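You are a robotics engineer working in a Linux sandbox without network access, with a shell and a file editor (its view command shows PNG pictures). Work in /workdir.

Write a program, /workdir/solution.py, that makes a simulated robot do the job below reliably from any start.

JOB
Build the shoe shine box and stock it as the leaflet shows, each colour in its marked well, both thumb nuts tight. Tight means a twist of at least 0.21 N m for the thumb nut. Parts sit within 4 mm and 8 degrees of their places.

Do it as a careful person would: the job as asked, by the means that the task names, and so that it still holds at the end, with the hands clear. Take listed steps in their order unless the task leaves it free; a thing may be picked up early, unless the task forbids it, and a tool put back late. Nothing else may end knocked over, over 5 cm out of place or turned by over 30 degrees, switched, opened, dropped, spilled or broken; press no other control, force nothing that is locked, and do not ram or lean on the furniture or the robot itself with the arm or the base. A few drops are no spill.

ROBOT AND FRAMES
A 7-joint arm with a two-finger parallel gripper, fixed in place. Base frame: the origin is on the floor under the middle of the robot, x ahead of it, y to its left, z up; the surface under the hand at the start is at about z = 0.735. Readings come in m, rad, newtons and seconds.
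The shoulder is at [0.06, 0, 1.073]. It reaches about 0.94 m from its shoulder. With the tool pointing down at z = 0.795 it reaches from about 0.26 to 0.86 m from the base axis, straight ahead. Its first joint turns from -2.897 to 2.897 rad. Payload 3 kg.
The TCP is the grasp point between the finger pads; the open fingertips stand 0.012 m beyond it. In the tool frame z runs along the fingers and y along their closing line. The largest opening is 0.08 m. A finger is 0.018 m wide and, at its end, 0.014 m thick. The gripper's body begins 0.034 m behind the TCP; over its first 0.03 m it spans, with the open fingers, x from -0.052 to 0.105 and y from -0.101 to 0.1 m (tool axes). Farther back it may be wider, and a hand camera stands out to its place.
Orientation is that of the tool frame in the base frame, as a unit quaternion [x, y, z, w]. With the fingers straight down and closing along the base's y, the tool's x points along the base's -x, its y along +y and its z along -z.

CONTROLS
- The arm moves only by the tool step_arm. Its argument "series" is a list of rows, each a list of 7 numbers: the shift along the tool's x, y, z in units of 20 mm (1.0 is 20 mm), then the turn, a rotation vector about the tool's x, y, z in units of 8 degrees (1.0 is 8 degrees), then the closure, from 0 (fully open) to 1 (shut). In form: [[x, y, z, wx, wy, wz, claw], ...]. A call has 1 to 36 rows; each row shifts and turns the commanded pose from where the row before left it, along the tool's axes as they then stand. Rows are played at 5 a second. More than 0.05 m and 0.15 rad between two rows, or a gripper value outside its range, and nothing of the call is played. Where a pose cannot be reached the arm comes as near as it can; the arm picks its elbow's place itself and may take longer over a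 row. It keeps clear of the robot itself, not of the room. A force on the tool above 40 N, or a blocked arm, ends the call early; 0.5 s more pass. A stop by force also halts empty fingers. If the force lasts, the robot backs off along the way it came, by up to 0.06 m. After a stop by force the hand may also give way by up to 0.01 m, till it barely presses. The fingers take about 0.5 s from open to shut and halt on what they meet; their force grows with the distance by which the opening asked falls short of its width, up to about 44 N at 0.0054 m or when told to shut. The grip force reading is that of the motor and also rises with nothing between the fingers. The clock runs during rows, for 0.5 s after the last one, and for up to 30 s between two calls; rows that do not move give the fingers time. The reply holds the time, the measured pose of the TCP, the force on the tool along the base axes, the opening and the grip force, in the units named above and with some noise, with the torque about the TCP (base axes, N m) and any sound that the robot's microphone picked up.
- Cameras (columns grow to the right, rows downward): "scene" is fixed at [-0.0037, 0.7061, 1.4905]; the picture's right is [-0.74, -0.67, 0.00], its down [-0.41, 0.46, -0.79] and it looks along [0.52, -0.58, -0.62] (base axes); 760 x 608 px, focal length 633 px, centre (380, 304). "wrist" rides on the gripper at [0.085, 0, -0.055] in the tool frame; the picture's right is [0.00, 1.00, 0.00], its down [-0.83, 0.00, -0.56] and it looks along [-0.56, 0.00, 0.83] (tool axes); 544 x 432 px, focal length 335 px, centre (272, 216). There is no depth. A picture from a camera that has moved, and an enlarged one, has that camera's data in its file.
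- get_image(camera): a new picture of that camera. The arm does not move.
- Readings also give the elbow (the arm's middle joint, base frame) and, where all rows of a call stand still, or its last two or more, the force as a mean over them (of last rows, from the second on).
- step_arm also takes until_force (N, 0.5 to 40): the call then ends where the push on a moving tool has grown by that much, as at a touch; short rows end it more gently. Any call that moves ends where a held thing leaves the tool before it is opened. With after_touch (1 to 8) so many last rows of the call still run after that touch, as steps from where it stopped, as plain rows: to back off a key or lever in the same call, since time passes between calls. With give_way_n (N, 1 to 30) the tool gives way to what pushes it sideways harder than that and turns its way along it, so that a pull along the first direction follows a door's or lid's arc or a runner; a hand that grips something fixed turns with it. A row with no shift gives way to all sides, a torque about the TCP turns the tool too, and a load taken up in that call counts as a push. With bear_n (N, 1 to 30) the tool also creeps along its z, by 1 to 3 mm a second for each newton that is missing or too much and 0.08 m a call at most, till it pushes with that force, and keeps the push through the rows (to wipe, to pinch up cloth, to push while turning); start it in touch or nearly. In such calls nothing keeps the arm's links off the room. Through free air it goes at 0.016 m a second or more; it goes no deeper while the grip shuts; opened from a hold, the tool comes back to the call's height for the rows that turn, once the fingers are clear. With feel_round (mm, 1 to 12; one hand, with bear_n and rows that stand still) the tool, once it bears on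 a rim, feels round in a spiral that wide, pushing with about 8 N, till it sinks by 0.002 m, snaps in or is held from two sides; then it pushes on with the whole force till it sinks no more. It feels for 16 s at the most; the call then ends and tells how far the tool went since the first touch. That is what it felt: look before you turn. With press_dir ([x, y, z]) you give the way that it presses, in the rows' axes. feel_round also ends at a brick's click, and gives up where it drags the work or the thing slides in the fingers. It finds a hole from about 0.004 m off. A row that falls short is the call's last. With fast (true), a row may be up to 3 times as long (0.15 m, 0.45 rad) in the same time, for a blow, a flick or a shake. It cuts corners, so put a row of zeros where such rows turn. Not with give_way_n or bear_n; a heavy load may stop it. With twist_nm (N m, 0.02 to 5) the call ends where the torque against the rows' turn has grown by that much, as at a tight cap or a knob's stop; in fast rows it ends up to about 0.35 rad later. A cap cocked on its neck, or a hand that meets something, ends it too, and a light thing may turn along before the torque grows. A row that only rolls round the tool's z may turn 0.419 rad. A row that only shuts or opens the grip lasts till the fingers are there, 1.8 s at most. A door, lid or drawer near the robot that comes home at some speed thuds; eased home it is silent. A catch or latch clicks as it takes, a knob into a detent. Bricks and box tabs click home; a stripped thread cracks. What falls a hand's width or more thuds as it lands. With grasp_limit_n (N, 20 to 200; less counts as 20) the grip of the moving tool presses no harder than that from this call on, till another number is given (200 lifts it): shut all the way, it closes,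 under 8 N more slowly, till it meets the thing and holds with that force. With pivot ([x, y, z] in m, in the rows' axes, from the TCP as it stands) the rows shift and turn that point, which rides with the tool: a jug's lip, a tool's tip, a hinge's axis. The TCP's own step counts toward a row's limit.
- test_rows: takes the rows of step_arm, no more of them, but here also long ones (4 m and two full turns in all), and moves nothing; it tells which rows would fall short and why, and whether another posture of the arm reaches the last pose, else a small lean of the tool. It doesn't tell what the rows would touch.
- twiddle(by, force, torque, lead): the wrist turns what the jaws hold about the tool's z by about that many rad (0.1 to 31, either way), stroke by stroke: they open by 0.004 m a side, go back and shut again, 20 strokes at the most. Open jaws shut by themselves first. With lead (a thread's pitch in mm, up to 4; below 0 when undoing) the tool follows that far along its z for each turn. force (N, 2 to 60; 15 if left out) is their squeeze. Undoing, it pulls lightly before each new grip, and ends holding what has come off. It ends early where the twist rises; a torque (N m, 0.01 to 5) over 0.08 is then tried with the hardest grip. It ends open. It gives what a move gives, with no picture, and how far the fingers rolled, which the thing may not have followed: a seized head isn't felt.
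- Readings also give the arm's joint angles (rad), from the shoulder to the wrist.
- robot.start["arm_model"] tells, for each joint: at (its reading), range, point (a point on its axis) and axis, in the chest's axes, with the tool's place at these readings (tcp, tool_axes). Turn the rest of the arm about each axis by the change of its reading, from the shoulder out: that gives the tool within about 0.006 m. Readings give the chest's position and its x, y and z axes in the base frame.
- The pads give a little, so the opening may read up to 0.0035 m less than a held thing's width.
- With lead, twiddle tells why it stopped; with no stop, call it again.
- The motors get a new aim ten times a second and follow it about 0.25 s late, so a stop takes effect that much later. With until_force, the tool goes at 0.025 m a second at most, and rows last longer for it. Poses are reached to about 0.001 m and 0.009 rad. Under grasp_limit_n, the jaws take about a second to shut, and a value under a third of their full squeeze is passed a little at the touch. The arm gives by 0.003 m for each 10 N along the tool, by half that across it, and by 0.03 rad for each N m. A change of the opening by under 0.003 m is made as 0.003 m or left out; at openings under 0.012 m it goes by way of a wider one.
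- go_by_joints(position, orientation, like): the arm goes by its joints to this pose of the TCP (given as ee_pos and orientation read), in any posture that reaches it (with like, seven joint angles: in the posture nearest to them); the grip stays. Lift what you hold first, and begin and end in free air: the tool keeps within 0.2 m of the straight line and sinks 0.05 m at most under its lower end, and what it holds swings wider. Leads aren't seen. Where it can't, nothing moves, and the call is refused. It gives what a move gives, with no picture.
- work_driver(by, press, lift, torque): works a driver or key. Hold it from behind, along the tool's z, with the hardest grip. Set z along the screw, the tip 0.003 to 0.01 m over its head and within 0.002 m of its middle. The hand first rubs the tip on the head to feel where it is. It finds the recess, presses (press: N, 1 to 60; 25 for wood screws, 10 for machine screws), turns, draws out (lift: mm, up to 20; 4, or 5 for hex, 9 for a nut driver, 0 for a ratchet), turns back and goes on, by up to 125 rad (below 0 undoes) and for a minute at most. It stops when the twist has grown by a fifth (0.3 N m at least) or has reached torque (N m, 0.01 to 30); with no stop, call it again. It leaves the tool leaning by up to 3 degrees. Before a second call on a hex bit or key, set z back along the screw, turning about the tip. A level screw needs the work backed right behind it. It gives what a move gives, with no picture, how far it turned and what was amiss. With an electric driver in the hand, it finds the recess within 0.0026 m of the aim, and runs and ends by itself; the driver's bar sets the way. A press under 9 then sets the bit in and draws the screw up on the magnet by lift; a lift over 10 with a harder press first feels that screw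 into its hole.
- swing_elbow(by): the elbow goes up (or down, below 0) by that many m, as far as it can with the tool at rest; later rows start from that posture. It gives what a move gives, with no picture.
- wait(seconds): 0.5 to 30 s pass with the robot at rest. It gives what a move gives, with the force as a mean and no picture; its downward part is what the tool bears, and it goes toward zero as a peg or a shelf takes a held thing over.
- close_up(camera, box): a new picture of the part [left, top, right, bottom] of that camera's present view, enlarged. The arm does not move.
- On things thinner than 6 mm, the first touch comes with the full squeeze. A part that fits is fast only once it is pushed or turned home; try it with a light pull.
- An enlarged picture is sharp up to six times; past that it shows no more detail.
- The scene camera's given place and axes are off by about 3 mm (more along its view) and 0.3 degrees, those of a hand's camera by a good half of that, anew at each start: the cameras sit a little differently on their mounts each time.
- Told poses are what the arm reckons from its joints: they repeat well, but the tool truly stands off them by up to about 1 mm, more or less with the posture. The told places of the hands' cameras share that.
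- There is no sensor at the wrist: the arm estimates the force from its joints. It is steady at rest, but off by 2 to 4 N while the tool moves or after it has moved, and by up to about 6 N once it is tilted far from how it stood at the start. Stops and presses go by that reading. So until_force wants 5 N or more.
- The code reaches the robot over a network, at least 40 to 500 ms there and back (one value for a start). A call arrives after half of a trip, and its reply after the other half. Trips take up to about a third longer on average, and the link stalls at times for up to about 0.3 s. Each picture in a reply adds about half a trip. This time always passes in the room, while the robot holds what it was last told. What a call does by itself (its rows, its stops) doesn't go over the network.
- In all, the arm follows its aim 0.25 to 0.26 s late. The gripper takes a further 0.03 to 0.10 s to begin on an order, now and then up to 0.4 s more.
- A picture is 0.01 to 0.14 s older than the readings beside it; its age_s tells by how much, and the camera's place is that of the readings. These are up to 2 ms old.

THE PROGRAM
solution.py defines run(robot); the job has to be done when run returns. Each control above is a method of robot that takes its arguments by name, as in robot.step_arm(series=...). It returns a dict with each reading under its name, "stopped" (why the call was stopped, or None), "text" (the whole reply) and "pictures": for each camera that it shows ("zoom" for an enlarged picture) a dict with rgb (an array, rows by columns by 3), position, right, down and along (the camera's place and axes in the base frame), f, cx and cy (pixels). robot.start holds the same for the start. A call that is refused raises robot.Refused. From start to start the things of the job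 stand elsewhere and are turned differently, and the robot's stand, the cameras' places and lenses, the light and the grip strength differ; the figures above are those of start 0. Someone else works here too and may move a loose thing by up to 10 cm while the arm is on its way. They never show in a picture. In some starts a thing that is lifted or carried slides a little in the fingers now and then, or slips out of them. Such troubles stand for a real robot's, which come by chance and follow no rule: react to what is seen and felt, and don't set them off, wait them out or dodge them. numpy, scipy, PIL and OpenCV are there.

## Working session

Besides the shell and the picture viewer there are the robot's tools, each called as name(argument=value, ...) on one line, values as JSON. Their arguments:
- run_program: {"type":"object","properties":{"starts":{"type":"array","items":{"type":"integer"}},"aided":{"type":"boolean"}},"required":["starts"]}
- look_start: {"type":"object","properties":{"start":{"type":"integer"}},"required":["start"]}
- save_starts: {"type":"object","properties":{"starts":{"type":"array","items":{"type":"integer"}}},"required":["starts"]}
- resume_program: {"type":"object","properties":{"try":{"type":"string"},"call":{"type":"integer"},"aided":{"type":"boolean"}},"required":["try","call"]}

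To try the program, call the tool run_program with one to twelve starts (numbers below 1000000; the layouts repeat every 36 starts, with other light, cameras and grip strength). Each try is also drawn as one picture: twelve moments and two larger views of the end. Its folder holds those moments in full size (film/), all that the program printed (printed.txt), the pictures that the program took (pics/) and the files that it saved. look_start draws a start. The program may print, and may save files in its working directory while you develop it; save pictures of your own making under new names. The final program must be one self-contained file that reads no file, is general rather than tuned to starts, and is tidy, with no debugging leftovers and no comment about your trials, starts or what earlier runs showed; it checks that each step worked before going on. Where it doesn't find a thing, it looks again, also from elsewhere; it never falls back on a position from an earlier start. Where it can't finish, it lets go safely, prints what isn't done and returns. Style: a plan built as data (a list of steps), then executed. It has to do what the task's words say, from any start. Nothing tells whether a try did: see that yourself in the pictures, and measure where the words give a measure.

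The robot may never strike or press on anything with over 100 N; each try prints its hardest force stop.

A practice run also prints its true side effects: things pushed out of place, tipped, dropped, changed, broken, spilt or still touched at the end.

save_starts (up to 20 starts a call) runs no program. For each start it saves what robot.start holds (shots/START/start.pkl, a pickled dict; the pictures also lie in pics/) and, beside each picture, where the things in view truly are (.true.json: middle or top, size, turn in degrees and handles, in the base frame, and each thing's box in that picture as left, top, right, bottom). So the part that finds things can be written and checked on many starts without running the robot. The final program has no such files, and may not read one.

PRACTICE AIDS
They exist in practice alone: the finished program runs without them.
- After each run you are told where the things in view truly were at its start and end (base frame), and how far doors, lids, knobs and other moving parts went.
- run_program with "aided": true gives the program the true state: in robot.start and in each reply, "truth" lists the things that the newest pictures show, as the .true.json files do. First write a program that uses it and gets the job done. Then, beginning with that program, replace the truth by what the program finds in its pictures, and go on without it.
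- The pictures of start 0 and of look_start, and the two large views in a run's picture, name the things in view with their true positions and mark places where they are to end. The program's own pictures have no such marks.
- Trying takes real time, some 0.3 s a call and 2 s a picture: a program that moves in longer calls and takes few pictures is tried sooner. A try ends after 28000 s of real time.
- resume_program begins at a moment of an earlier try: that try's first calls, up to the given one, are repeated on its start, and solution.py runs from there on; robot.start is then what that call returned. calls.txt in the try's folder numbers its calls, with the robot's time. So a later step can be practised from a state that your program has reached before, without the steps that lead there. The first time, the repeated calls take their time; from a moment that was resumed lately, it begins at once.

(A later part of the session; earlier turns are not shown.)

```bash
cd /workdir; cat src/e_search.py src/f_things.py
```

```text
# ---------------------------------------------------------------------------------------------- searching

# Each paint is a few tones, as mean and spread of (brightness, warmth, redness) against the bare table's.
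PAINTS = {
    "wood": [((-0.03, -0.03, 0), (0.13, 0.035, 0.012)), ((-0.15, 0.03, 0), (0.16, 0.04, 0.014)),
             ((-0.35, 0.1, 0.05), (0.14, 0.04, 0.015)), ((-0.65, 0.11, 0.05), (0.17, 0.05, 0.02)),
             ((-0.5, 0.22, 0.11), (0.2, 0.07, 0.022)), ((-0.7, 0.1, 0.12), (0.2, 0.08, 0.022))],
    "black": [((-1.6, -0.25, 0.05), (0.45, 0.13, 0.035)), ((-0.8, -0.17, 0.02), (0.3, 0.09, 0.03))],
    "brown": [((-1.2, 0.25, 0.2), (0.4, 0.19, 0.047)), ((-0.4, 0, 0.13), (0.25, 0.11, 0.035))],
    "cream": [((0.1, -0.15, 0), (0.13, 0.04, 0.013)), ((-0.3, -0.08, 0), (0.22, 0.04, 0.016))],
    "white": [((0.22, -0.34, 0.03), (0.13, 0.04, 0.013)), ((-0.1, -0.29, 0.04), (0.2, 0.06, 0.015))],
    "blue": [((-0.7, -1.1, -0.03), (0.3, 0.28, 0.06))],
    "yellow": [((-0.4, 0.7, -0.22), (0.3, 0.2, 0.08))],
    "red": [((-0.8, 0.43, 0.66), (0.25, 0.13, 0.16))],
    "green": [((-0.65, -0.43, -0.57), (0.25, 0.15, 0.17))],
}


def paint_maps(view):
    """The picture's tones, and for each paint how likely (0 to 255) each pixel is to show it."""
    red, green, blue = np.moveaxis(np.log(cv2.GaussianBlur(view.rgb.astype(np.float32), (0, 0), 0.8) + 8), 2, 0)
    tones = np.stack([green, red - blue, red - 1.6 * green + 0.6 * blue], -1)
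    some = tones[::3, ::3].reshape(-1, 3)
    wood = some[(np.abs(some[:, 1] - 0.45) < 0.25) & (np.abs(some[:, 2] + 0.05) < 0.08)]
    wood = wood if len(wood) > 100 else some
    tones -= np.median(wood[wood[:, 0] >= np.percentile(wood[:, 0], 60)], 0)
    odds = {paint: sum((1 + (((tones - np.float32(mean)) / np.float32(spread)) ** 2).sum(-1) / 8) ** -5 / np.float32(np.prod(spread))
                       for mean, spread in known) for paint, known in PAINTS.items()}
    odds["wood"] *= 2
    total = sum(odds.values()) + 0.3
    odds["steel"] = odds["white"] + odds["black"]
    return (tones / (0.25, 0.12, 0.08)).astype(np.float16), {paint: (255 * value / total).astype(np.uint8) for paint, value in odds.items()}


class Survey:
    """Several views of one stretch of table, searched for things that rest no higher than the top."""

    def __init__(self, views, top=0.037):
        self.views, self.top = views, top
        self.tones, self.paints = zip(*map(paint_maps, views))
        self.clear = [self._clear(view) for view in views]
        self.random = np.random.default_rng(0)
        spots = np.array([view.eye + view.pose[:3, 2] * (TABLE - view.eye[2]) / view.pose[2, 2] for view in views])
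        self.xs, self.ys = (np.arange(low - 0.35, high + 0.35, 4 * MM) for low, high in zip(spots.min(0), spots.max(0)[:2]))

    @staticmethod
    def _clear(view):
        """1 for the pixels that no finger hides."""
        clear = np.ones(view.rgb.shape[:2], np.float32)
        for finger, T in hand_pieces(view.tool, view.gap)[1:]:
            pixels = view.project(carry(T, finger.skin + 2 * MM * finger.normals))
            cv2.fillConvexPoly(clear, cv2.convexHull(pixels.astype(np.int32)), 0)
        return cv2.copyMakeBorder(clear[1:-1, 1:-1], 1, 1, 1, 1, cv2.BORDER_CONSTANT, value=0)

    def _plane(self, height):
        return np.stack(np.broadcast_arrays(self.xs, self.ys[:, None], TABLE + height), -1).astype(np.float32)

    def _slants(self, height):
        """The edges that the views show on a level plane, as strength times (cos, sin) of twice their angle."""
        total, count = 0, 1.0
        for view, clear in zip(self.views, self.clear):
            pixels = view.project(self._plane(height))
            image = np.log(sample(cv2.GaussianBlur(view.rgb, (0, 0), 1.2), pixels).astype(np.float32) + 30)
            dx, dy = (cv2.Sobel(image, cv2.CV_32F, *way) for way in ((1, 0), (0, 1)))
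            slant = np.stack([(dy * dy - dx * dx).sum(2), -2 * (dx * dy).sum(2)], -1)
            seen = cv2.erode(sample(clear, pixels), np.ones((3, 3)))[..., None]
            total, count = total + seen * slant / (np.linalg.norm(slant, axis=2, keepdims=True) + 0.5), count + seen
        return cv2.GaussianBlur(total / count, (0, 0), 0.6)

    def by_outline(self, shape, heights=(0,), avoid=(), count=5):
        """The level poses, at one of the heights and clear of the poses to avoid, at which the level edges match best."""
        points, directions, _ = shape.edges(Z)
        lying = np.abs(directions[:, 2]) < 0.01
        points, directions, half = points[lying], directions[lying], int(np.linalg.norm(shape.high[:2]) / (4 * MM)) + 2
        tiers = np.round(points[:, 2] / (4 * MM)) * 4 * MM
        found, taken = [], sum(np.linalg.norm(self._plane(0) - T[:3, 3], axis=2) < 0.22 for T in avoid)
        for height in heights:
            fields = {tier: cv2.split(self._slants(height + tier)) for tier in np.unique(tiers) if (tiers == tier).sum() > 40}
            for yaw in around(120):
                cells = np.round(carry(spin(yaw), points)[:, :2] / (4 * MM)).astype(int) + half
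                angles, score = 2 * (heading(directions) + yaw), np.float32(-1e3 * taken)
                for tier, field_pair in fields.items():
                    for slants, wanted in zip(field_pair, (np.cos(angles), np.sin(angles))):
                        kernel = np.zeros((2 * half + 1,) * 2, np.float32)
                        kernel[cells[tiers == tier, 1], cells[tiers == tier, 0]] = wanted[tiers == tier]
                        score = score + cv2.filter2D(slants, -1, kernel, borderType=cv2.BORDER_CONSTANT)
                for _ in range(2):
                    _, best, _, (column, row) = cv2.minMaxLoc(score)
                    found.append((best, flat(self.xs[column], self.ys[row], yaw, TABLE + height)))
                    cv2.circle(score, (column, row), 15, -1e3, -1)
        scores, poses = (np.array(part) for part in zip(*found))
        return poses[leaders(carry(poses, np.array([shape.low, shape.high])), scores, 0.03, count)]

    def _likeness(self, shape, poses, images, width):
        """How clearly the paint ends at the shape's outline, looking this far to either side, for each pose."""
        scores, count = 0, 0.7
        points, first, second = np.moveaxis(self.random.permutation(shape.rims)[:250 if width > 3 * MM else None], 1, 0).astype(np.float32)
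        inward, poses = min(width, 0.15 * np.median(shape.high - shape.low)), poses.astype(np.float32)
        for view, image, clear in zip(self.views, images, self.clear):
            eyes = place(inverse(poses), view.eye).astype(np.float32)
            a, b = (eyes @ normals.T - (normals * points).sum(1) for normals in (first, second))
            which, rim = np.nonzero((a * b < 0) | (np.arange(len(points)) == 0))
            outward = unit(first[rim] * np.abs(b[which, rim, None]) + second[rim] * np.abs(a[which, rim, None]))
            at, outward = (np.einsum("nij,nj->ni", poses[which, :3, :3], v) for v in (points[rim], outward))
            pixels = view.project((at + poses[which, :3, 3])[:, None] + np.float32([[-inward], [width]]) * outward[:, None])
            values = sample_many(image, pixels)
            step, seen = values[:, 0] - values[:, 1], sample_many(clear, pixels[:, :1])[:, 0]
            contrast = np.einsum("ni,ni->n", step[:, :3], step[:, :3])
            merit = 0.45 * step[:, 3] + 0.15 * values[:, 0, 3] + 0.4 * contrast / (1 + contrast)
            total, shown, merit = (np.bincount(which, v, len(poses)) for v in (None, seen, seen * merit))
            weight = np.clip(2 * shown / total - 0.5, 0, 1)
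            scores, count = scores + weight * merit / (shown + 1e-9), count + weight
        return scores / count

    def spots(self, shape, paint, count):
        """The points in space at which the views agree on a patch of the paint."""
        width = np.median(shape.high - shape.low) / (4 * MM)
        heights = np.arange(0.012, max(shape.high[2], self.top) + 0.008, 0.009)
        layers = []
        for height in heights:
            total, seen = 0, 1.0
            for view, paints, clear in zip(self.views, self.paints, self.clear):
                pixels = view.project(self._plane(height))
                image, shown = sample(paints[paint], pixels).astype(np.float32), sample(clear, pixels)
                patch = cv2.blur(image, (3, 3)) - cv2.blur(image, (int(1.5 * width) * 2 + 1,) * 2)
                total, seen = total + shown * np.sqrt(np.maximum(patch, 0)), seen + shown
            layers.append(total / seen * (1 - height))
        best, layer = np.max(layers, 0), np.argmax(layers, 0)
        spots = []
        for _ in range(count):
            column, row = cv2.minMaxLoc(best)[3]
            spots.append((self.xs[column], self.ys[row], TABLE + heights[layer[row, column]]))
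            cv2.circle(best, (column, row), int(max(width, 7)), 0, -1)
        return np.array(spots)

    def _scatter(self, shape, spots, attitudes, tries):
        """Poses in these attitudes at which the shape takes in one of the spots."""
        poses = pose(np.repeat(spots, tries, 0), np.resize(attitudes, (tries * len(spots), 3, 3)))
        return poses @ pose(-shape.middle + self.random.uniform(-0.35, 0.35, (len(poses), 3)) * (shape.high - shape.low))

    def _ground(self, shape, poses):
        """Brings the poses between the table and the top, and returns how high they were."""
        lowest = (poses[:, 2, :3] @ shape.corners.T).min(1) + poses[:, 2, 3] - TABLE - shape.low[2]
        poses[:, 2, 3] += np.clip(lowest, -MM, self.top) - lowest
        return lowest

    def _vary(self, shape, poses, spread, count):
        """For each pose, itself and some random ones near it."""
        steps = self.random.normal(size=(len(poses), count, 6)) * spread
        steps[:, 0] = 0
        return (nudged((poses @ pose(shape.middle))[:, None], steps) @ pose(-shape.middle)).reshape(-1, 4, 4)

    def _images(self, paint):
        return [np.dstack([tones, (0.65 * paints[paint] + 0.35 * (255 - paints["wood"])) / 255]).astype(np.float32)
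                for tones, paints in zip(self.tones, self.paints)]

    def by_paint(self, look, paint, spots, count, hints=()):
        """The poses near the spots or the hints (poses) at which the look's outline suits the paint best, and how well."""
        shape, size, images = look.shape, look.shape.high - look.shape.low, self._images(paint)
        poses = np.array([*self._scatter(shape, spots, look.attitudes, 40 + 4 * len(look.attitudes)), *hints])
        ends = shape.middle + np.outer((-0.5, 0.5), size[2] * Z if len(shape.profile) else size * X)
        spread = np.concatenate([0.35 + np.minimum(size, 0.2) / 0.1, 1.4 * np.array(look.sway) / size.max()])
        for stride in np.geomspace(max(0.01, 0.13 * np.median(size)), MM, 8 + int(size.max() / 0.05)):
            scores = -2 * np.clip(self._ground(shape, poses) - 0.01, 0, 0.02)
            scores += self._likeness(shape, poses, images, MM + 0.45 * stride)
            kept = leaders(carry(poses, ends), scores, 0.015 + 0.03 * (stride < 2 * MM), count + int(min(stride, 0.01) / MM))
            best = poses[kept], scores[kept]
            poses = self._vary(shape, poses[kept], stride * spread, 24)
        return best

    def _cover(self, shape, poses, images, count):
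        """The sum of the images over the shape's silhouette, in units of its largest face as seen from 0.4 m."""
        points, poses, total = self.random.permutation(shape.skin)[:count].astype(np.float32), poses.astype(np.float32), 0
        for view, image in zip(self.views, images):
            rays, faces = place(inverse(poses), view.eye) - shape.middle, 1 / (shape.high - shape.low)
            area = np.abs(unit(rays)) @ faces / faces.max() * 0.4 ** 2 / (rays ** 2).sum(1)
            total = total + area * sample_many(image, view.project(carry(poses, points))).mean(1)
        return total / len(self.views)

    def by_cover(self, shape, paint, spots, count, known):
        """The poses, in any attitude, at which a panel covers most of the paint that the known things (shape, pose) leave."""
        images = [(paints[paint] / np.float32(255) - 0.45) * clear for paints, clear in zip(self.paints, self.clear)]
        for view, image in zip(self.views, images):
            for other, T in [(other, T) for other, T in known if other.high[0] == shape.high[0]]:
                outline = cv2.convexHull(view.project(carry(T, other.skin + MM * other.normals)).astype(np.int32))
                np.minimum(image, cv2.fillConvexPoly(np.ones_like(image), outline, 0), out=image)
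        size = shape.high - shape.low
        spread = np.concatenate([np.ones(3), 1.4 / np.sqrt((size ** 2).sum() - size ** 2)])
        poses, brood = self._scatter(shape, spots, Rotation.random(2400, self.random).as_matrix(), 2400 // len(spots)), 1
        for stride, survivors in zip(np.geomspace(0.016, 0.8 * MM, 24), np.geomspace(200, count, 24).round().astype(int)):
            blurred = [cv2.GaussianBlur(image, (0, 0), min(stride * view.f / 0.8, 8)) for view, image in zip(self.views, images)]
            self._ground(shape, poses)
            scores = self._cover(shape, poses, blurred, 120 if stride > 3 * MM else 400)
            kept = scores.reshape(-1, brood).argmax(1) + np.arange(0, len(scores), brood)
            best, brood = poses[kept[np.argsort(-scores[kept])[:survivors]]], 16
            poses = self._vary(shape, best, stride * spread, brood)
        return best, self._likeness(shape, best, self._images(paint), 1.5 * MM)

    def share(self, shape, T, paint):
        """How much of what the views show of the shape has the paint."""
        total, count = 0, 1e-6
        points, normals = carry(T, shape.skin), shape.normals @ T[:3, :3].T
        for view, paints, clear in zip(self.views, self.paints, self.clear):
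            pixels = view.project(points)[None]
            weight = np.maximum((normals * unit(view.eye - points)).sum(1) - 0.3, 0) * sample(clear, pixels)[0]
            total, count = total + weight @ sample(paints[paint], pixels)[0] / 255, count + weight.sum()
        return total / count


def leaders(marks, scores, apart, count):
    """The indices of the best scores whose marks (points) lie apart."""
    scores, kept = scores.copy(), []
    while len(kept) < count and scores.max() > -np.inf:
        kept.append(scores.argmax())
        scores[np.linalg.norm(marks - marks[kept[-1]], axis=2).max(1) < apart] = -np.inf
    return kept


# ---------------------------------------------------------------------------------------------- the things

# A look is one way in which a thing may stand or lie: the piece of it that shows, the attitudes to start from,
# how freely these vary about its three axes, and the paint that shows if it isn't the thing's own.
Look = namedtuple("Look", "shape attitudes sway paint", defaults=[None])


def tipped(degrees, count):
    return np.concatenate([turn(np.outer(around(count), Z)) @ turn(angle * DEG * X) for angle in degrees])


def disc_looks(top, shape, underside):
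    return [Look(top, tipped([0], 1), (0, 0, 0)), Look(top, tipped([18], 8), (0.5, 0.5, 0)), Look(top, tipped([50, 90], 12), (1, 1, 0)),
            Look(shape, tipped([180], 1), (0, 0, 0), underside), Look(shape, tipped([95, 130, 160], 12), (1, 1, 0), underside)]


def stick_looks(top, shape):
    return [Look(top, tipped([0], 1), (0, 0, 0)), Look(shape, tipped([65, 80, 90], 24), (1, 1, 0)),
            Look(shape, tipped([20, 45, 115, 145, 180], 12), (1, 1, 0))]


def panel_looks(shape):
    return [Look(shape, tipped([0], 48), (0, 0, 1))]


Grips = namedtuple("Grips", "width span holds costs")


def grips(width, spots, tilts, depths, flips=(0,), cost=0, span=None):
    """Tool poses in a part's frame, and their costs, from spots (x, z) of one width and the depths of these in the fingers.

    The span is the widest place that the fingers pass on their way there.
    """
    spot, tilt, depth, flip = grid(range(len(spots)), tilts, depths, flips)
    x, z = np.array(spots)[spot].T
    poses = flat(x * MM, 0, flip * np.pi, z * MM) @ pose(R=tool_axes(0 * tilt, tilt * DEG)) @ pose(np.outer(-depth * MM, Z))
    costs = np.minimum((tilt / 30) ** 2, 1.5 + np.abs(tilt) / 30) + (x / 45) ** 2 + (depth - min(depths)) / 2.5 + spot / 20
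    return Grips(width * MM, (span or width) * MM, poses, cost + costs)


def edge_grips(width, spots, turned):
    """Grips across the edges of a panel that lies on either face, at spots (x, z); the fingertips end just short of the table."""
    spot, tilt, face, flip = grid(range(len(spots)), np.array([0, 15, -15, 25, -25, 33, -33, 40, -40]) * DEG, (1, -1), (0, 1))
    x, z = np.array(spots)[spot].T
    frames = flat(x * MM, 0, 0 * x, z * MM) @ spin(face * np.pi / 2, X) @ spin(turned * DEG + flip * np.pi)
    heights = (12 * np.cos(tilt) + 9 * np.abs(np.sin(tilt)) - 2.6) * MM
    return Grips(width * MM, width * MM, frames @ pose(np.outer(heights, Z), tool_axes(0 * tilt, tilt)), 3 + (x / 70) ** 2)


@dataclass(eq=False)
class Kind:
    """A kind of part. A fit of it counts from the quality sure on.

    Its seat takes it from entry above its place on; it may be let go as much as a drop too high.
    The spare grips serve only to lay it better.
    """
    name: str
    shape: Shape
    looks: list
    sure: float
    grips: list
    entry: float
    drops: tuple = (0,)
    spins: int = 1
    spare_grips: tuple = ()

    @property
    def panel(self):
        return self.shape in (SIDE, DIVIDER, END)

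    @property
    def plate(self):
        """The painted part of a panel."""
        return SIDE_PLATE if self.shape is SIDE else self.shape

    @property
    def round(self):
        return len(self.shape.profile) > 0

    @property
    def twins(self):
        """The turns that leave it as it was."""
        spins = spin(around(self.spins))
        return np.concatenate([spins, spins @ pose(self.shape.high * Z) @ spin(np.pi, Y)]) if self.shape in (SIDE, DIVIDER) else spins

    def lookalikes(self, T):
        """The pose, and the turned one that has nearly the same outline."""
        middle = pose(self.shape.middle)
        turned = {SIDE: spin(np.pi), REST: spin(np.pi), **dict.fromkeys((TIN, NUT), middle @ spin(np.pi, X) @ inverse(middle))}
        return [T, T @ turned[self.shape]] if self.shape in turned else [T]

    def neighbours(self, T):
        """The poses that a fit at T may have been taken for."""
        ways, middle = level(around(6)), pose(self.shape.middle)
        poses = list(shifted(T, np.concatenate([9 * ways, np.outer((-14, -7, 0, 7, 14), Z)]) * MM))
        if self.panel:
            foot = pose(np.append(place(T, self.shape.middle)[:2], carry(T, self.shape.corners)[:, 2].min()))
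            poses += list(foot @ spin(np.array([3, -3, 6, -6, 9, -9]) * DEG, unit(np.cross(Z, T[:3, 1]))) @ inverse(foot) @ T)
            shifts = np.concatenate([np.outer(np.arange(-32, 33, 8), X), np.outer((-7, 7), Y)])
        else:
            poses += list(T @ middle @ pose(R=turn(15 * DEG * ways)) @ inverse(middle))
            shifts = np.outer((-5, 0, 5), Z)
        return poses + [V for U in self.lookalikes(T) for V in U @ pose(shifts * MM)]

    def leeway(self, millimetres, degrees):
        return [millimetres] * 3 + [degrees, degrees, 0 if self.round else degrees]


ALL_TILTS = np.array([0, *np.outer([10, 20, 30, 40, 50, 60, 75, 90, 105, 120, 135, 155, 180], (1, -1)).ravel()])
SOME_TILTS = ALL_TILTS[:7]

TINS = Kind("tin", TIN, disc_looks(LID, TIN, "steel"), 0.55, [grips(44, [(0, 14), (0, 10.5)], ALL_TILTS, (5, 8, 10))], 7.7 * MM, (0, 3 * MM), 24)
BOTTLES = Kind("bottle", BOTTLE, stick_looks(BOTTLE, BOTTLE), 0.42,
               [grips(21, [(0, 83)], ALL_TILTS, (3, 7)), grips(30, [(0, 50), (0, 35), (0, 18)], ALL_TILTS[7:], (2, 7), cost=0.5)],
               16 * MM, (0,), 24)
DAUBERS = Kind("dauber", DAUBER, stick_looks(BRUSH, DAUBER), 0.36,
               [grips(24, [(0, 65)], ALL_TILTS, (3, 6, 8)), grips(14, [(0, 40), (0, 25), (0, 12)], ALL_TILTS[9:], (3, 7), cost=2, span=24)],
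               16 * MM, (0,), 24)
NUTS = Kind("thumb nut", NUT, disc_looks(NUT, NUT, None), 0.52, [grips(29, [(0, 10.5)], ALL_TILTS, (5, 7, 9))], 8 * MM, (0,), 24)
SIDES = Kind("side panel", SIDE, panel_looks(SIDE), 0.5,
             [grips(8, [(x, z) for z in (36, 43) for x in (24, -24, 34, -34, 46, -46)], SOME_TILTS, (3, 6), (0, 1))],
             54 * MM, (0, 4 * MM), 1,
             (edge_grips(52, [(x, 26) for x in (0, 35, -35, 70, -70, 100, -100)], 0),
              grips(8, [(x, 36) for x in (75, -75, 118, -118)], ALL_TILTS[:11], (4,), (0, 1), cost=-1)))
DIVIDERS = Kind("divider", DIVIDER, panel_looks(DIVIDER), 0.5,
                [grips(8, [(x, z) for z in (40, 46) for x in (0, 21, -21)], SOME_TILTS, (3, 7))],
                52 * MM, (0, 4 * MM, 8 * MM, 12 * MM), 2,
                (edge_grips(52, [(x, 26) for x in (0, 25, -25, 50, -50)], 0), grips(8, [(50, 36), (-50, 36)], ALL_TILTS[:11], (4,), cost=1)))
ENDS = Kind("end panel", END, panel_looks(END), 0.5,
            [grips(8, [(x, z) for z in (110, 117) for x in (0, 18, -18, 24, -24)], SOME_TILTS, (3, 6))], 54 * MM, (0, 4 * MM), 2,
            (edge_grips(69, [(0, 124)], 90),))
RESTS = Kind("foot rest", REST, [Look(SOLE, tipped([0], 72), (0.5, 0.3, 1)), Look(SOLE, tipped([-60, -30, 30, 60], 36), (3, 1, 1))], 0.48,
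             [grips(54, [(x, 6) for x in (0, 20, -20, 45, -45)], SOME_TILTS, (6, 8), (0, 1))], 28 * MM)


@dataclass(eq=False)
class Thing:
    """One part. Once lost it has no pose and is sought near where it was; once in its seat it has the step that put it there."""
    kind: Kind
    paint: str
    pose: np.ndarray = None
    near: np.ndarray = None
    step: object = None
    guesses: list = field(default_factory=list)
    misses: list = field(default_factory=list)

    @property
    def solid(self):
        return self.kind.shape, self.pose

    @property
    def centre(self):
        return place(self.pose, self.kind.shape.middle)

    def __str__(self):
        return f"{self.paint} {self.kind.name}"


Find = namedtuple("Find", "merit kind paint pose")


def overlap(shape, T, others):
    """The share of the shape's core that lies inside any of the others (shape, pose)."""
    points = carry(T, shape.skin[::3] - 3.5 * MM * shape.normals[::3])
    return max([np.mean(other.distance(carry(inverse(U), points)) < 0) for other, U in others], default=0)


def in_rack(shape, rack):
    """The poses in which the rack holds a part of this shape."""
    spots = [(x * MM, y * MM, -10 * MM) for panel, x, y, _ in SLOTS if panel is shape] + [(0, 0, 0)] * (shape is REST)
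    return (rack @ pose(np.reshape(spots, (-1, 1, 3))) @ spin(around(2))).reshape(-1, 4, 4)


def on_end_in_rack(shape, rack):
    """The poses in which a pair of the rack's jaws holds a long panel on one of its ends."""
    spots = [(x + side * out, y, -10) for _, x, y, out in SLOTS for side in (1, -1) if shape in (SIDE, DIVIDER)]
    stands = rack @ pose(np.reshape(spots, (-1, 1, 1, 3)) * MM + shape.high[0] * Z) @ spin(around(2))[:, None]
    return (stands @ spin(np.array([90, -90]) * DEG, Y) @ pose(-shape.middle * Z)).reshape(-1, 4, 4)


def candidates(survey, thing, known, hints):
    """Rough poses for the thing in the survey, each with its likeness and its look. Till it is lost, two looks will do."""
    kind, spots = thing.kind, {}
    for look in kind.looks[:2 if thing.near is None else None]:
        paint = look.paint or thing.paint
        if paint not in spots:
            spots[paint] = survey.spots(kind.shape, paint, 40)
            for shape, T in known:
                points = carry(inverse(T), spots[paint])
                if shape is LEAFLET:
                    spots[paint] = spots[paint][~np.all([shape.hides(place(inverse(T), v.eye), points, 3 * MM) for v in survey.views], 0)]
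                elif shape is not BASE:
                    spots[paint] = spots[paint][shape.distance(points) > MM]
        if len(spots[paint]):
            yield from zip(*survey.by_paint(look, paint, spots[paint][:14], 3 + (kind is SIDES), hints), itertools.repeat(look))
            if kind.panel:
                yield from zip(*survey.by_cover(kind.plate, paint, spots[paint][:8], 3, known), itertools.repeat(look))


def finds(survey, thing, known, hints):
    """What may be this thing in the survey, apart from the known things (shape, pose).

    Places where it was missed, and those far from where it was lost, count less.
    """
    kind = thing.kind
    for T, likeness, look in candidates(survey, thing, known, hints):
        if likeness > 0.2 and overlap(kind.shape, T, known) < 0.55:
            leeway = kind.leeway(4, 1 if abs(T[2, 2]) > 0.9999 else 6)
            best = max((fit(kind.shape, U, survey.views, leeway, reaches=(4, 3, 2)) for U in kind.lookalikes(T)), key=lambda f: f.quality)
            centre = place(best.pose, kind.shape.middle)
            doubt = 0.2 * min(sum(np.linalg.norm(miss - centre) < 0.03 for miss in thing.misses), 2)
            doubt += 0 if thing.near is None else np.clip(np.linalg.norm((centre - thing.near)[:2]) - 0.15, 0, 0.3)
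            share = survey.share(look.shape, best.pose, look.paint or thing.paint)
            yield Find(likeness + best.quality + 0.5 * share - doubt, kind, thing.paint, best.pose)


def identify(survey, wanted, known, hints):
    """Gives poses to those of the wanted things that the survey shows, the most evident first. Hints gives likely poses for a kind."""
    taken, sorts = [], {(thing.kind, thing.paint): thing for thing in wanted}.values()
    found = [find for thing in sorts for find in finds(survey, thing, known, hints(thing.kind))]
    for merit, kind, paint, T in sorted(found, key=lambda f: -f.merit):
        thing = next((t for t in wanted if t.pose is None and (t.kind, t.paint) == (kind, paint)), None)
        if thing and merit > 0.9 and overlap(kind.shape, T, known) < 0.55 and overlap(kind.shape, T, taken) < 0.05:
            thing.pose = T
            taken.append((kind.shape, T))
```

```bash
cd /workdir; cat src/g_plan.py src/y_job.py src/z_run.py
```

```text
# ---------------------------------------------------------------------------------------------- planning

HIGH = TABLE + 0.19
SLACK = 3.5 * MM


def hand_points(gap):
    """Points of the hand in the tool's frame, and the room that each one takes."""
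    rows = [np.column_stack([carry(T, shape.skin), np.full(len(shape.skin), 0 if shape is FINGER else 2 * MM)])
            for shape, T in [*hand_pieces(pose(), gap), (CAMERA, pose())]]
    wrist = np.array([(0, 0, -150, 48), (0, -58, -135, 40), (0, 55, -122, 18)]) * MM
    return np.concatenate([*rows, wrist])


def part_points(shape):
    return np.column_stack([shape.skin[::3], np.zeros(len(shape.skin[::3]))])


def clearance(poses, spheres, solids, floor=TABLE, within=0.012):
    """For each pose, the least distance of its spheres (x, y, z, radius) from the floor and the solids (shape, pose)."""
    form, poses = poses.shape[:-2], poses.reshape(-1, 4, 4)
    least = np.zeros(len(poses))
    for first in range(0, len(poses), 200):
        some = poses[first:first + 200].astype(np.float32)
        x, y, z = (some[:, i, :3] @ spheres[:, :3].T.astype(np.float32) + some[:, i, 3:] for i in range(3))
        room = np.minimum(z - floor - spheres[:, 3], within)
        reach = (spheres[:, 3] + within).astype(np.float32)
        for shape, T in solids:
            low, high = np.percentile(carry(T, shape.corners), (0, 100), axis=0).astype(np.float32)
            at = np.nonzero((z < high[2] + reach) & (x > low[0] - reach) & (x < high[0] + reach)
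                            & (y > low[1] - reach) & (y < high[1] + reach))
            points, radii = carry(inverse(T), np.column_stack([x[at], y[at], z[at]])), spheres[at[1], 3]
            for group in (radii < 5 * MM, radii >= 5 * MM):
                if group.any():
                    where = at[0][group], at[1][group]
                    room[where] = np.minimum(room[where], shape.distance(points[group], within + radii[group].max()) - radii[group])
        least[first:first + 200] = room.min(1)
    return least.reshape(form)


def arm_clearance(chain, q, solids):
    """The least distance of the forearm and the wrist from the table and the solids."""
    tools, joints, _ = chain.forward(q)
    centres = np.stack([place(tools, -0.225 * Z), *[joints[:, 4] + share * (joints[:, 3] - joints[:, 4]) for share in (0, 0.3, 0.6)]], 1)
    return clearance(pose(centres), np.array([[0, 0, 0, 0.075]]), solids, within=0.03).min(1)


def way_up(tools):
    """The direction in which the open fingers leave what they straddle: upwards, and backwards too if they lean far."""
    closing, along = tools[..., :3, 1], tools[..., :3, 2]
    return unit(Z - closing * closing[..., 2:] - 0.6 * along * (along[..., 2:] > -0.68))


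def rise(tools, spheres, least):
    """How far each tool has to rise for its spheres to pass over everything."""
    lowest = (tools[..., 2, :3] @ spheres[:, :3].T - spheres[:, 3]).min(-1) + tools[..., 2, 3]
    return np.maximum(HIGH - lowest, least)


def stances(chain, tools, gap, solids, lift):
    """The cost of standing at each tool pose, having come down from lift above it."""
    form, tools = tools.shape[:-2], tools.reshape(-1, 4, 4)
    costs = np.full(len(tools), np.inf)
    ok = np.flatnonzero((tools[:, 2, 2] < -0.3) & (np.abs(tools[:, 2, 1]) < 0.65))
    room = clearance(tools[ok], hand_points(gap), solids)
    ok, room = ok[room > 0.8 * MM], room[room > 0.8 * MM]
    if len(ok):
        q, joints = chain.postures(tools[ok])
        ok, room, q, joints = (v[joints > 0.05] for v in (ok, room, q, joints))
    if len(ok):
        above, reached = chain.solve(shifted(tools[ok], lift * way_up(tools[ok])), q, 12)
        joints, camera_low = np.minimum(joints, chain.room(above)), np.minimum(np.arcsin(tools[ok, 2, 0]), 0)
        cost = (3 * np.maximum(1 - room / (6 * MM), 0) ** 2 + 0.4 * (1 - room / 0.012) + 5 * np.maximum(1 - joints / 0.45, 0) ** 2
                + 0.03 * (q[:, 6] ** 2 + q[:, 4] ** 2) + 1 + tools[ok, 2, 2] + 2 * camera_low ** 2)
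        costs[ok] = np.where(reached & (joints > 0.05) & (arm_clearance(chain, q, solids) > 5 * MM), cost, np.inf)
    return costs.reshape(form)


def pickings(chain, tools, gap, solids):
    """The same for taking a thing, which the camera has to see from above."""
    costs, sighted = np.full(tools.shape[:-2], np.inf), tools[..., 2, 0] > -0.45
    costs[sighted] = stances(chain, tools[sighted], gap, solids, 0.19)
    return costs


def column(tool):
    """The tool poses on the ways to and from this one, with open fingers and with a load."""
    return shifted(tool, np.concatenate([np.outer(np.array([0, 8, 18, 32, 50, 75, 110]) * MM, way) for way in (way_up(tool), Z)]))


def column_clear(tool, gap, solids):
    return clearance(column(tool), hand_points(gap), solids).min() > 0.5 * MM


def placements(chain, span, hold, goals, solids, drops):
    """The cost of each hold (first axis) for putting the part at each goal, with the tool poses and drops for it."""
    tools = goals @ hold[:, None]
    costs, chosen = np.full(tools.shape[:2], np.inf), np.zeros(tools.shape[:2])
    for drop in drops:
        todo = costs > 2
        cost = stances(chain, shifted(tools[todo], drop * Z), span + 2 * SLACK, solids, 0.17) + drop / (5 * MM)
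        chosen[todo] = np.where(cost < costs[todo], drop, chosen[todo])
        costs[todo] = np.minimum(cost, costs[todo])
    return costs, shifted(tools, chosen[..., None] * Z), chosen


def best_placement(costs, tools, span, solids):
    for index in np.argsort(costs)[:12]:
        if np.isfinite(costs[index]) and column_clear(tools[index], span + 2 * SLACK, solids):
            return index
    return None


# Goals are poses for a part, with their costs, the drops from which it may be let go and the grips that may bring it there.
Goals = namedtuple("Goals", "poses costs drops grips")
Move = namedtuple("Move", "cost tool end gap hold grips")


def usable_grips(kind, goals, low=-1, high=20):
    """Of the holds with costs from low to high, those that clear the part itself and point down at some goal."""
    for width, span, holds, costs in goals.grips:
        usable = (costs > low) & (costs <= high) & ((goals.poses @ holds[:, None])[..., 2, 2].min(1) < -0.3)
        usable[usable] = clearance(holds[usable], hand_points(span + 2 * SLACK), [(kind.shape, pose())], -1) > 1.5 * MM
        if usable.any():
            yield Grips(width, span, holds[usable], costs[usable])


def best_move(chain, thing, grips, goals, solids, bound):
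    """The cheapest move below the bound, by one of these grips, that takes the thing to one of the goals; or None."""
    _, span, holds, hold_costs = grips
    tools, gaps = thing.pose @ thing.kind.twins @ holds[:, None], np.minimum(span + 2 * np.array([7 * MM, SLACK]), OPEN)
    options = np.array([pickings(chain, tools, gap, solids) + extra for gap, extra in zip(gaps, (0, 1.5))])
    live = np.flatnonzero(options.min((0, 2)) + hold_costs < bound)
    if len(live) == 0:
        return None
    costs, ends, _ = placements(chain, span, holds[live], goals.poses, solids, goals.drops)
    costs += goals.costs
    totals = options[:, live] + (costs.min(1) + hold_costs[live])[:, None]
    for index in np.argsort(totals, axis=None)[:40]:
        narrow, row, turned = np.unravel_index(index, totals.shape)
        tool = tools[live[row], turned]
        if totals.flat[index] >= bound:
            break
        end = best_placement(costs[row], ends[row], span, solids) if column_clear(tool, gaps[narrow], solids) else None
        if end is not None:
            return Move(totals.flat[index], tool, ends[row, end], gaps[narrow], holds[live[row]], grips)
    return None


def plan_pick(chain, thing, goals, solids):
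    """The best way to take the thing so that it can be put at one of the goals, or None. Cheap holds are weighed first."""
    best, limits = None, (-1, 1.3, 2.5, 4, 5.5, 20)
    for low, high in zip(limits, limits[1:]):
        for grips in usable_grips(thing.kind, goals, low, high):
            best = best_move(chain, thing, grips, goals, solids, best.cost if best else 99) or best
        if best and best.cost < high + 1.2:
            break
    return best


def onward(chain, kind, poses, goals, solids):
    """For each pose of a part, the cost of one move from there to one of the goals."""
    costs = np.full(len(poses), np.inf)
    for _, span, holds, hold_costs in usable_grips(kind, goals):
        putting = (placements(chain, span, holds, goals.poses, solids, goals.drops)[0] + goals.costs).min(1) + hold_costs
        live = np.isfinite(putting)
        taking = pickings(chain, poses[:, None, None] @ kind.twins[:, None] @ holds[live], span + 3 * SLACK, solids)
        costs = np.minimum(costs, (taking + putting[live]).min((1, 2), initial=np.inf))
    return costs


def plan_push(chain, thing, goals, solids):
    """Where the shut fingers start, and their shift, to slide the thing to where it can be taken to a goal; or None."""
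    kind, hand, lengths = thing.kind, hand_points(0), np.arange(0.012, 0.14, 0.012)
    ways = level(heading(thing.pose[:3, 2 if kind.round else 0]) + around(4))
    ends = shifted(thing.pose, ways[:, None] * lengths[:, None])
    room = clearance(shifted(ends, 3 * MM * Z), part_points(kind.shape), solids)
    costs, free = np.full(room.shape, np.inf), np.minimum.accumulate(room, 1) > 0
    costs[free] = onward(chain, kind, ends[free], goals, solids)
    costs[:, 1:] = np.minimum(costs[:, :-1], costs[:, 1:] + 8) / 2 + costs[:, 1:] / 2
    for index in np.argsort(costs + 20 * lengths, axis=None)[:np.isfinite(costs).sum()]:
        way, length = ways[index // len(lengths)], lengths[index % len(lengths)]
        yaw, lean, height = grid(heading(way) + around(4), np.array([0, -15, 15]) * DEG, np.array([16, 20, 24, 29]) * MM)
        lowest = carry(thing.pose, kind.shape.corners)[:, 2].min()
        tools = pose(thing.centre * (1, 1, 0) + np.outer(lowest + height, Z), tool_axes(yaw, lean))
        tracks = shifted(tools[:, None], np.outer(np.arange(-0.2, 0, 2 * MM), way))
        starts = tracks[np.arange(len(tools)), (clearance(tracks, hand, [thing.solid], 0) < 5 * MM).argmax(1)]
        shift = (length + 4 * MM) * way
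        efforts = stances(chain, shifted(starts[:, None], np.outer(np.linspace(0, 1, 8), shift)), 0, solids, 0.19).max(1) + 200 * height
        efforts[clearance(shifted(starts, 6 * MM * way), hand[hand[:, 3] == 0], [thing.solid], 0) > 0.5 * MM] = np.inf
        for best in np.argsort(efforts)[:np.isfinite(efforts).sum()]:
            if column_clear(starts[best], 0, [*solids, thing.solid]):
                return starts[best], shift
    return None


def route(chain, start, goal, spheres, solids, floor):
    """Postures that lead from start to goal, raised and drawn in as far as needed to pass everything."""
    best = None
    for shoulder, elbow in ((0, 0), (0.12, 0), (0.3, 0.15), (0.5, 0.4), (0.8, 0.7)):
        offset = np.array([0, -shoulder, 0, elbow, 0, 0, 0])
        stops = np.clip([start, start + offset, goal + offset, goal] if shoulder else [start, goal], chain.low + 0.02, chain.high - 0.02)
        path = np.concatenate([np.linspace(a, b, 3 + int(np.abs(b - a).max() / 0.06)) for a, b in zip(stops, stops[1:])])
        room = np.minimum(clearance(chain.forward(path)[0], spheres, solids, floor, 0.03), arm_clearance(chain, path, solids))
        margin = room.min() - min(0.025, 0.8 * room[0], 0.8 * room[-1], room[0] - MM, room[-1] - MM)
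        if best is None or margin > best[0]:
            best = margin, stops
        if margin >= 0:
            break
    if best[0] < -0.015:
        raise Trouble("there is no clear way for the arm")
    return [q for a, b in zip(best[1], best[1][1:]) for q in legs(chain, a, b)]


def legs(chain, a, b):
    """Splits a move of the joints till each leg keeps the tool near a straight line."""
    points = chain.forward(np.linspace(a, b, 9))[0][:, :3, 3]
    off = points - np.linspace(points[0], points[-1], 9)
    if np.linalg.norm(off, axis=1).max() < 0.1 and points[:, 2].min() > points[[0, -1], 2].min() - 0.03:
        return [b]
    return legs(chain, a, (a + b) / 2) + legs(chain, (a + b) / 2, b)


# ---------------------------------------------------------------------------------------------- the job

@dataclass(eq=False)
class Step:
    """An action, the kind of part for it, its seat as a function of the scene, and the spot that shows which paint goes there."""
    name: str
    action: object
    kind: Kind = None
    seat: object = None
    mark: np.ndarray = None

    def goals(self, scene):
        return Goals(self.seat(scene) @ spin(around(self.kind.spins)), 0, self.kind.drops, self.kind.grips)


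def at(x, y, z, degrees=0):
    return lambda scene: scene.base @ flat(x * MM, y * MM, degrees * DEG, z * MM)


def between_cleats(scene):
    a, b = (thing.pose[:3, 3] for thing in scene.things if thing.kind is SIDES)
    return flat(*(a + b)[:2] / 2, heading(a - b), scene.base[2, 3] + 14 * MM)


def dot(x, y, z, radius):
    return ring(radius, z, x, y, 8) * MM


STOCK = {TINS: ["black", "brown", "cream"], BOTTLES: ["blue", "white"], DAUBERS: ["black", "brown", "cream"], SIDES: ["red"] * 2,
         DIVIDERS: ["yellow"], ENDS: ["green"] * 2, RESTS: ["black"], NUTS: ["yellow"] * 2}

PLAN = [
    Step("finding the base and the parts", Worker.look_round),
    *[Step("a tin into its well", Worker.fit_in, TINS, at(x, y, 28), dot(x, y, 28, 7)) for x, y in TIN_WELLS],
    *[Step("a bottle into its well", Worker.fit_in, BOTTLES, at(x, y, 14), dot(x + 26, y, 30.3, 1.5)) for x, y in BOTTLE_WELLS],
    *[Step("a dauber into its well", Worker.fit_in, DAUBERS, at(x, y, 14), dot(x + 16, y, 30.3, 1.5)) for x, y in DAUBER_WELLS],
    Step("checking the stock", Worker.review),
    Step("the far side panel, cleats inward", Worker.fit_in, SIDES, at(0, 75.1, 14, 180)),
    Step("the near side panel, cleats inward", Worker.fit_in, SIDES, at(0, -75.1, 14)),
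    Step("the divider between the cleats", Worker.fit_in, DIVIDERS, between_cleats),
    *[Step("an end panel into its slots", Worker.fit_in, ENDS, at(x, 0, 14, 90)) for x in (145.15, -145.15)],
    Step("checking the walls", Worker.review),
    Step("the foot rest onto the studs", Worker.fit_in, RESTS, at(0, 0, 139)),
    *[step for x, y in STUDS for step in (Step("a thumb nut onto its stud", Worker.fit_in, NUTS, at(x, y, 151 + THREAD / MM)),
                                          Step("a thumb nut tight", Worker.tighten, NUTS, at(x, y, 151)))],
    Step("the first nut still tight", Worker.tighten, NUTS, at(*STUDS[0], 151)),
    Step("the hand clear", Worker.withdraw),
]


def run(robot):
    things = [Thing(kind, paint) for kind, paints in STOCK.items() for paint in paints]
    Worker(Scene(Arm(robot), things)).carry_out(PLAN)
```

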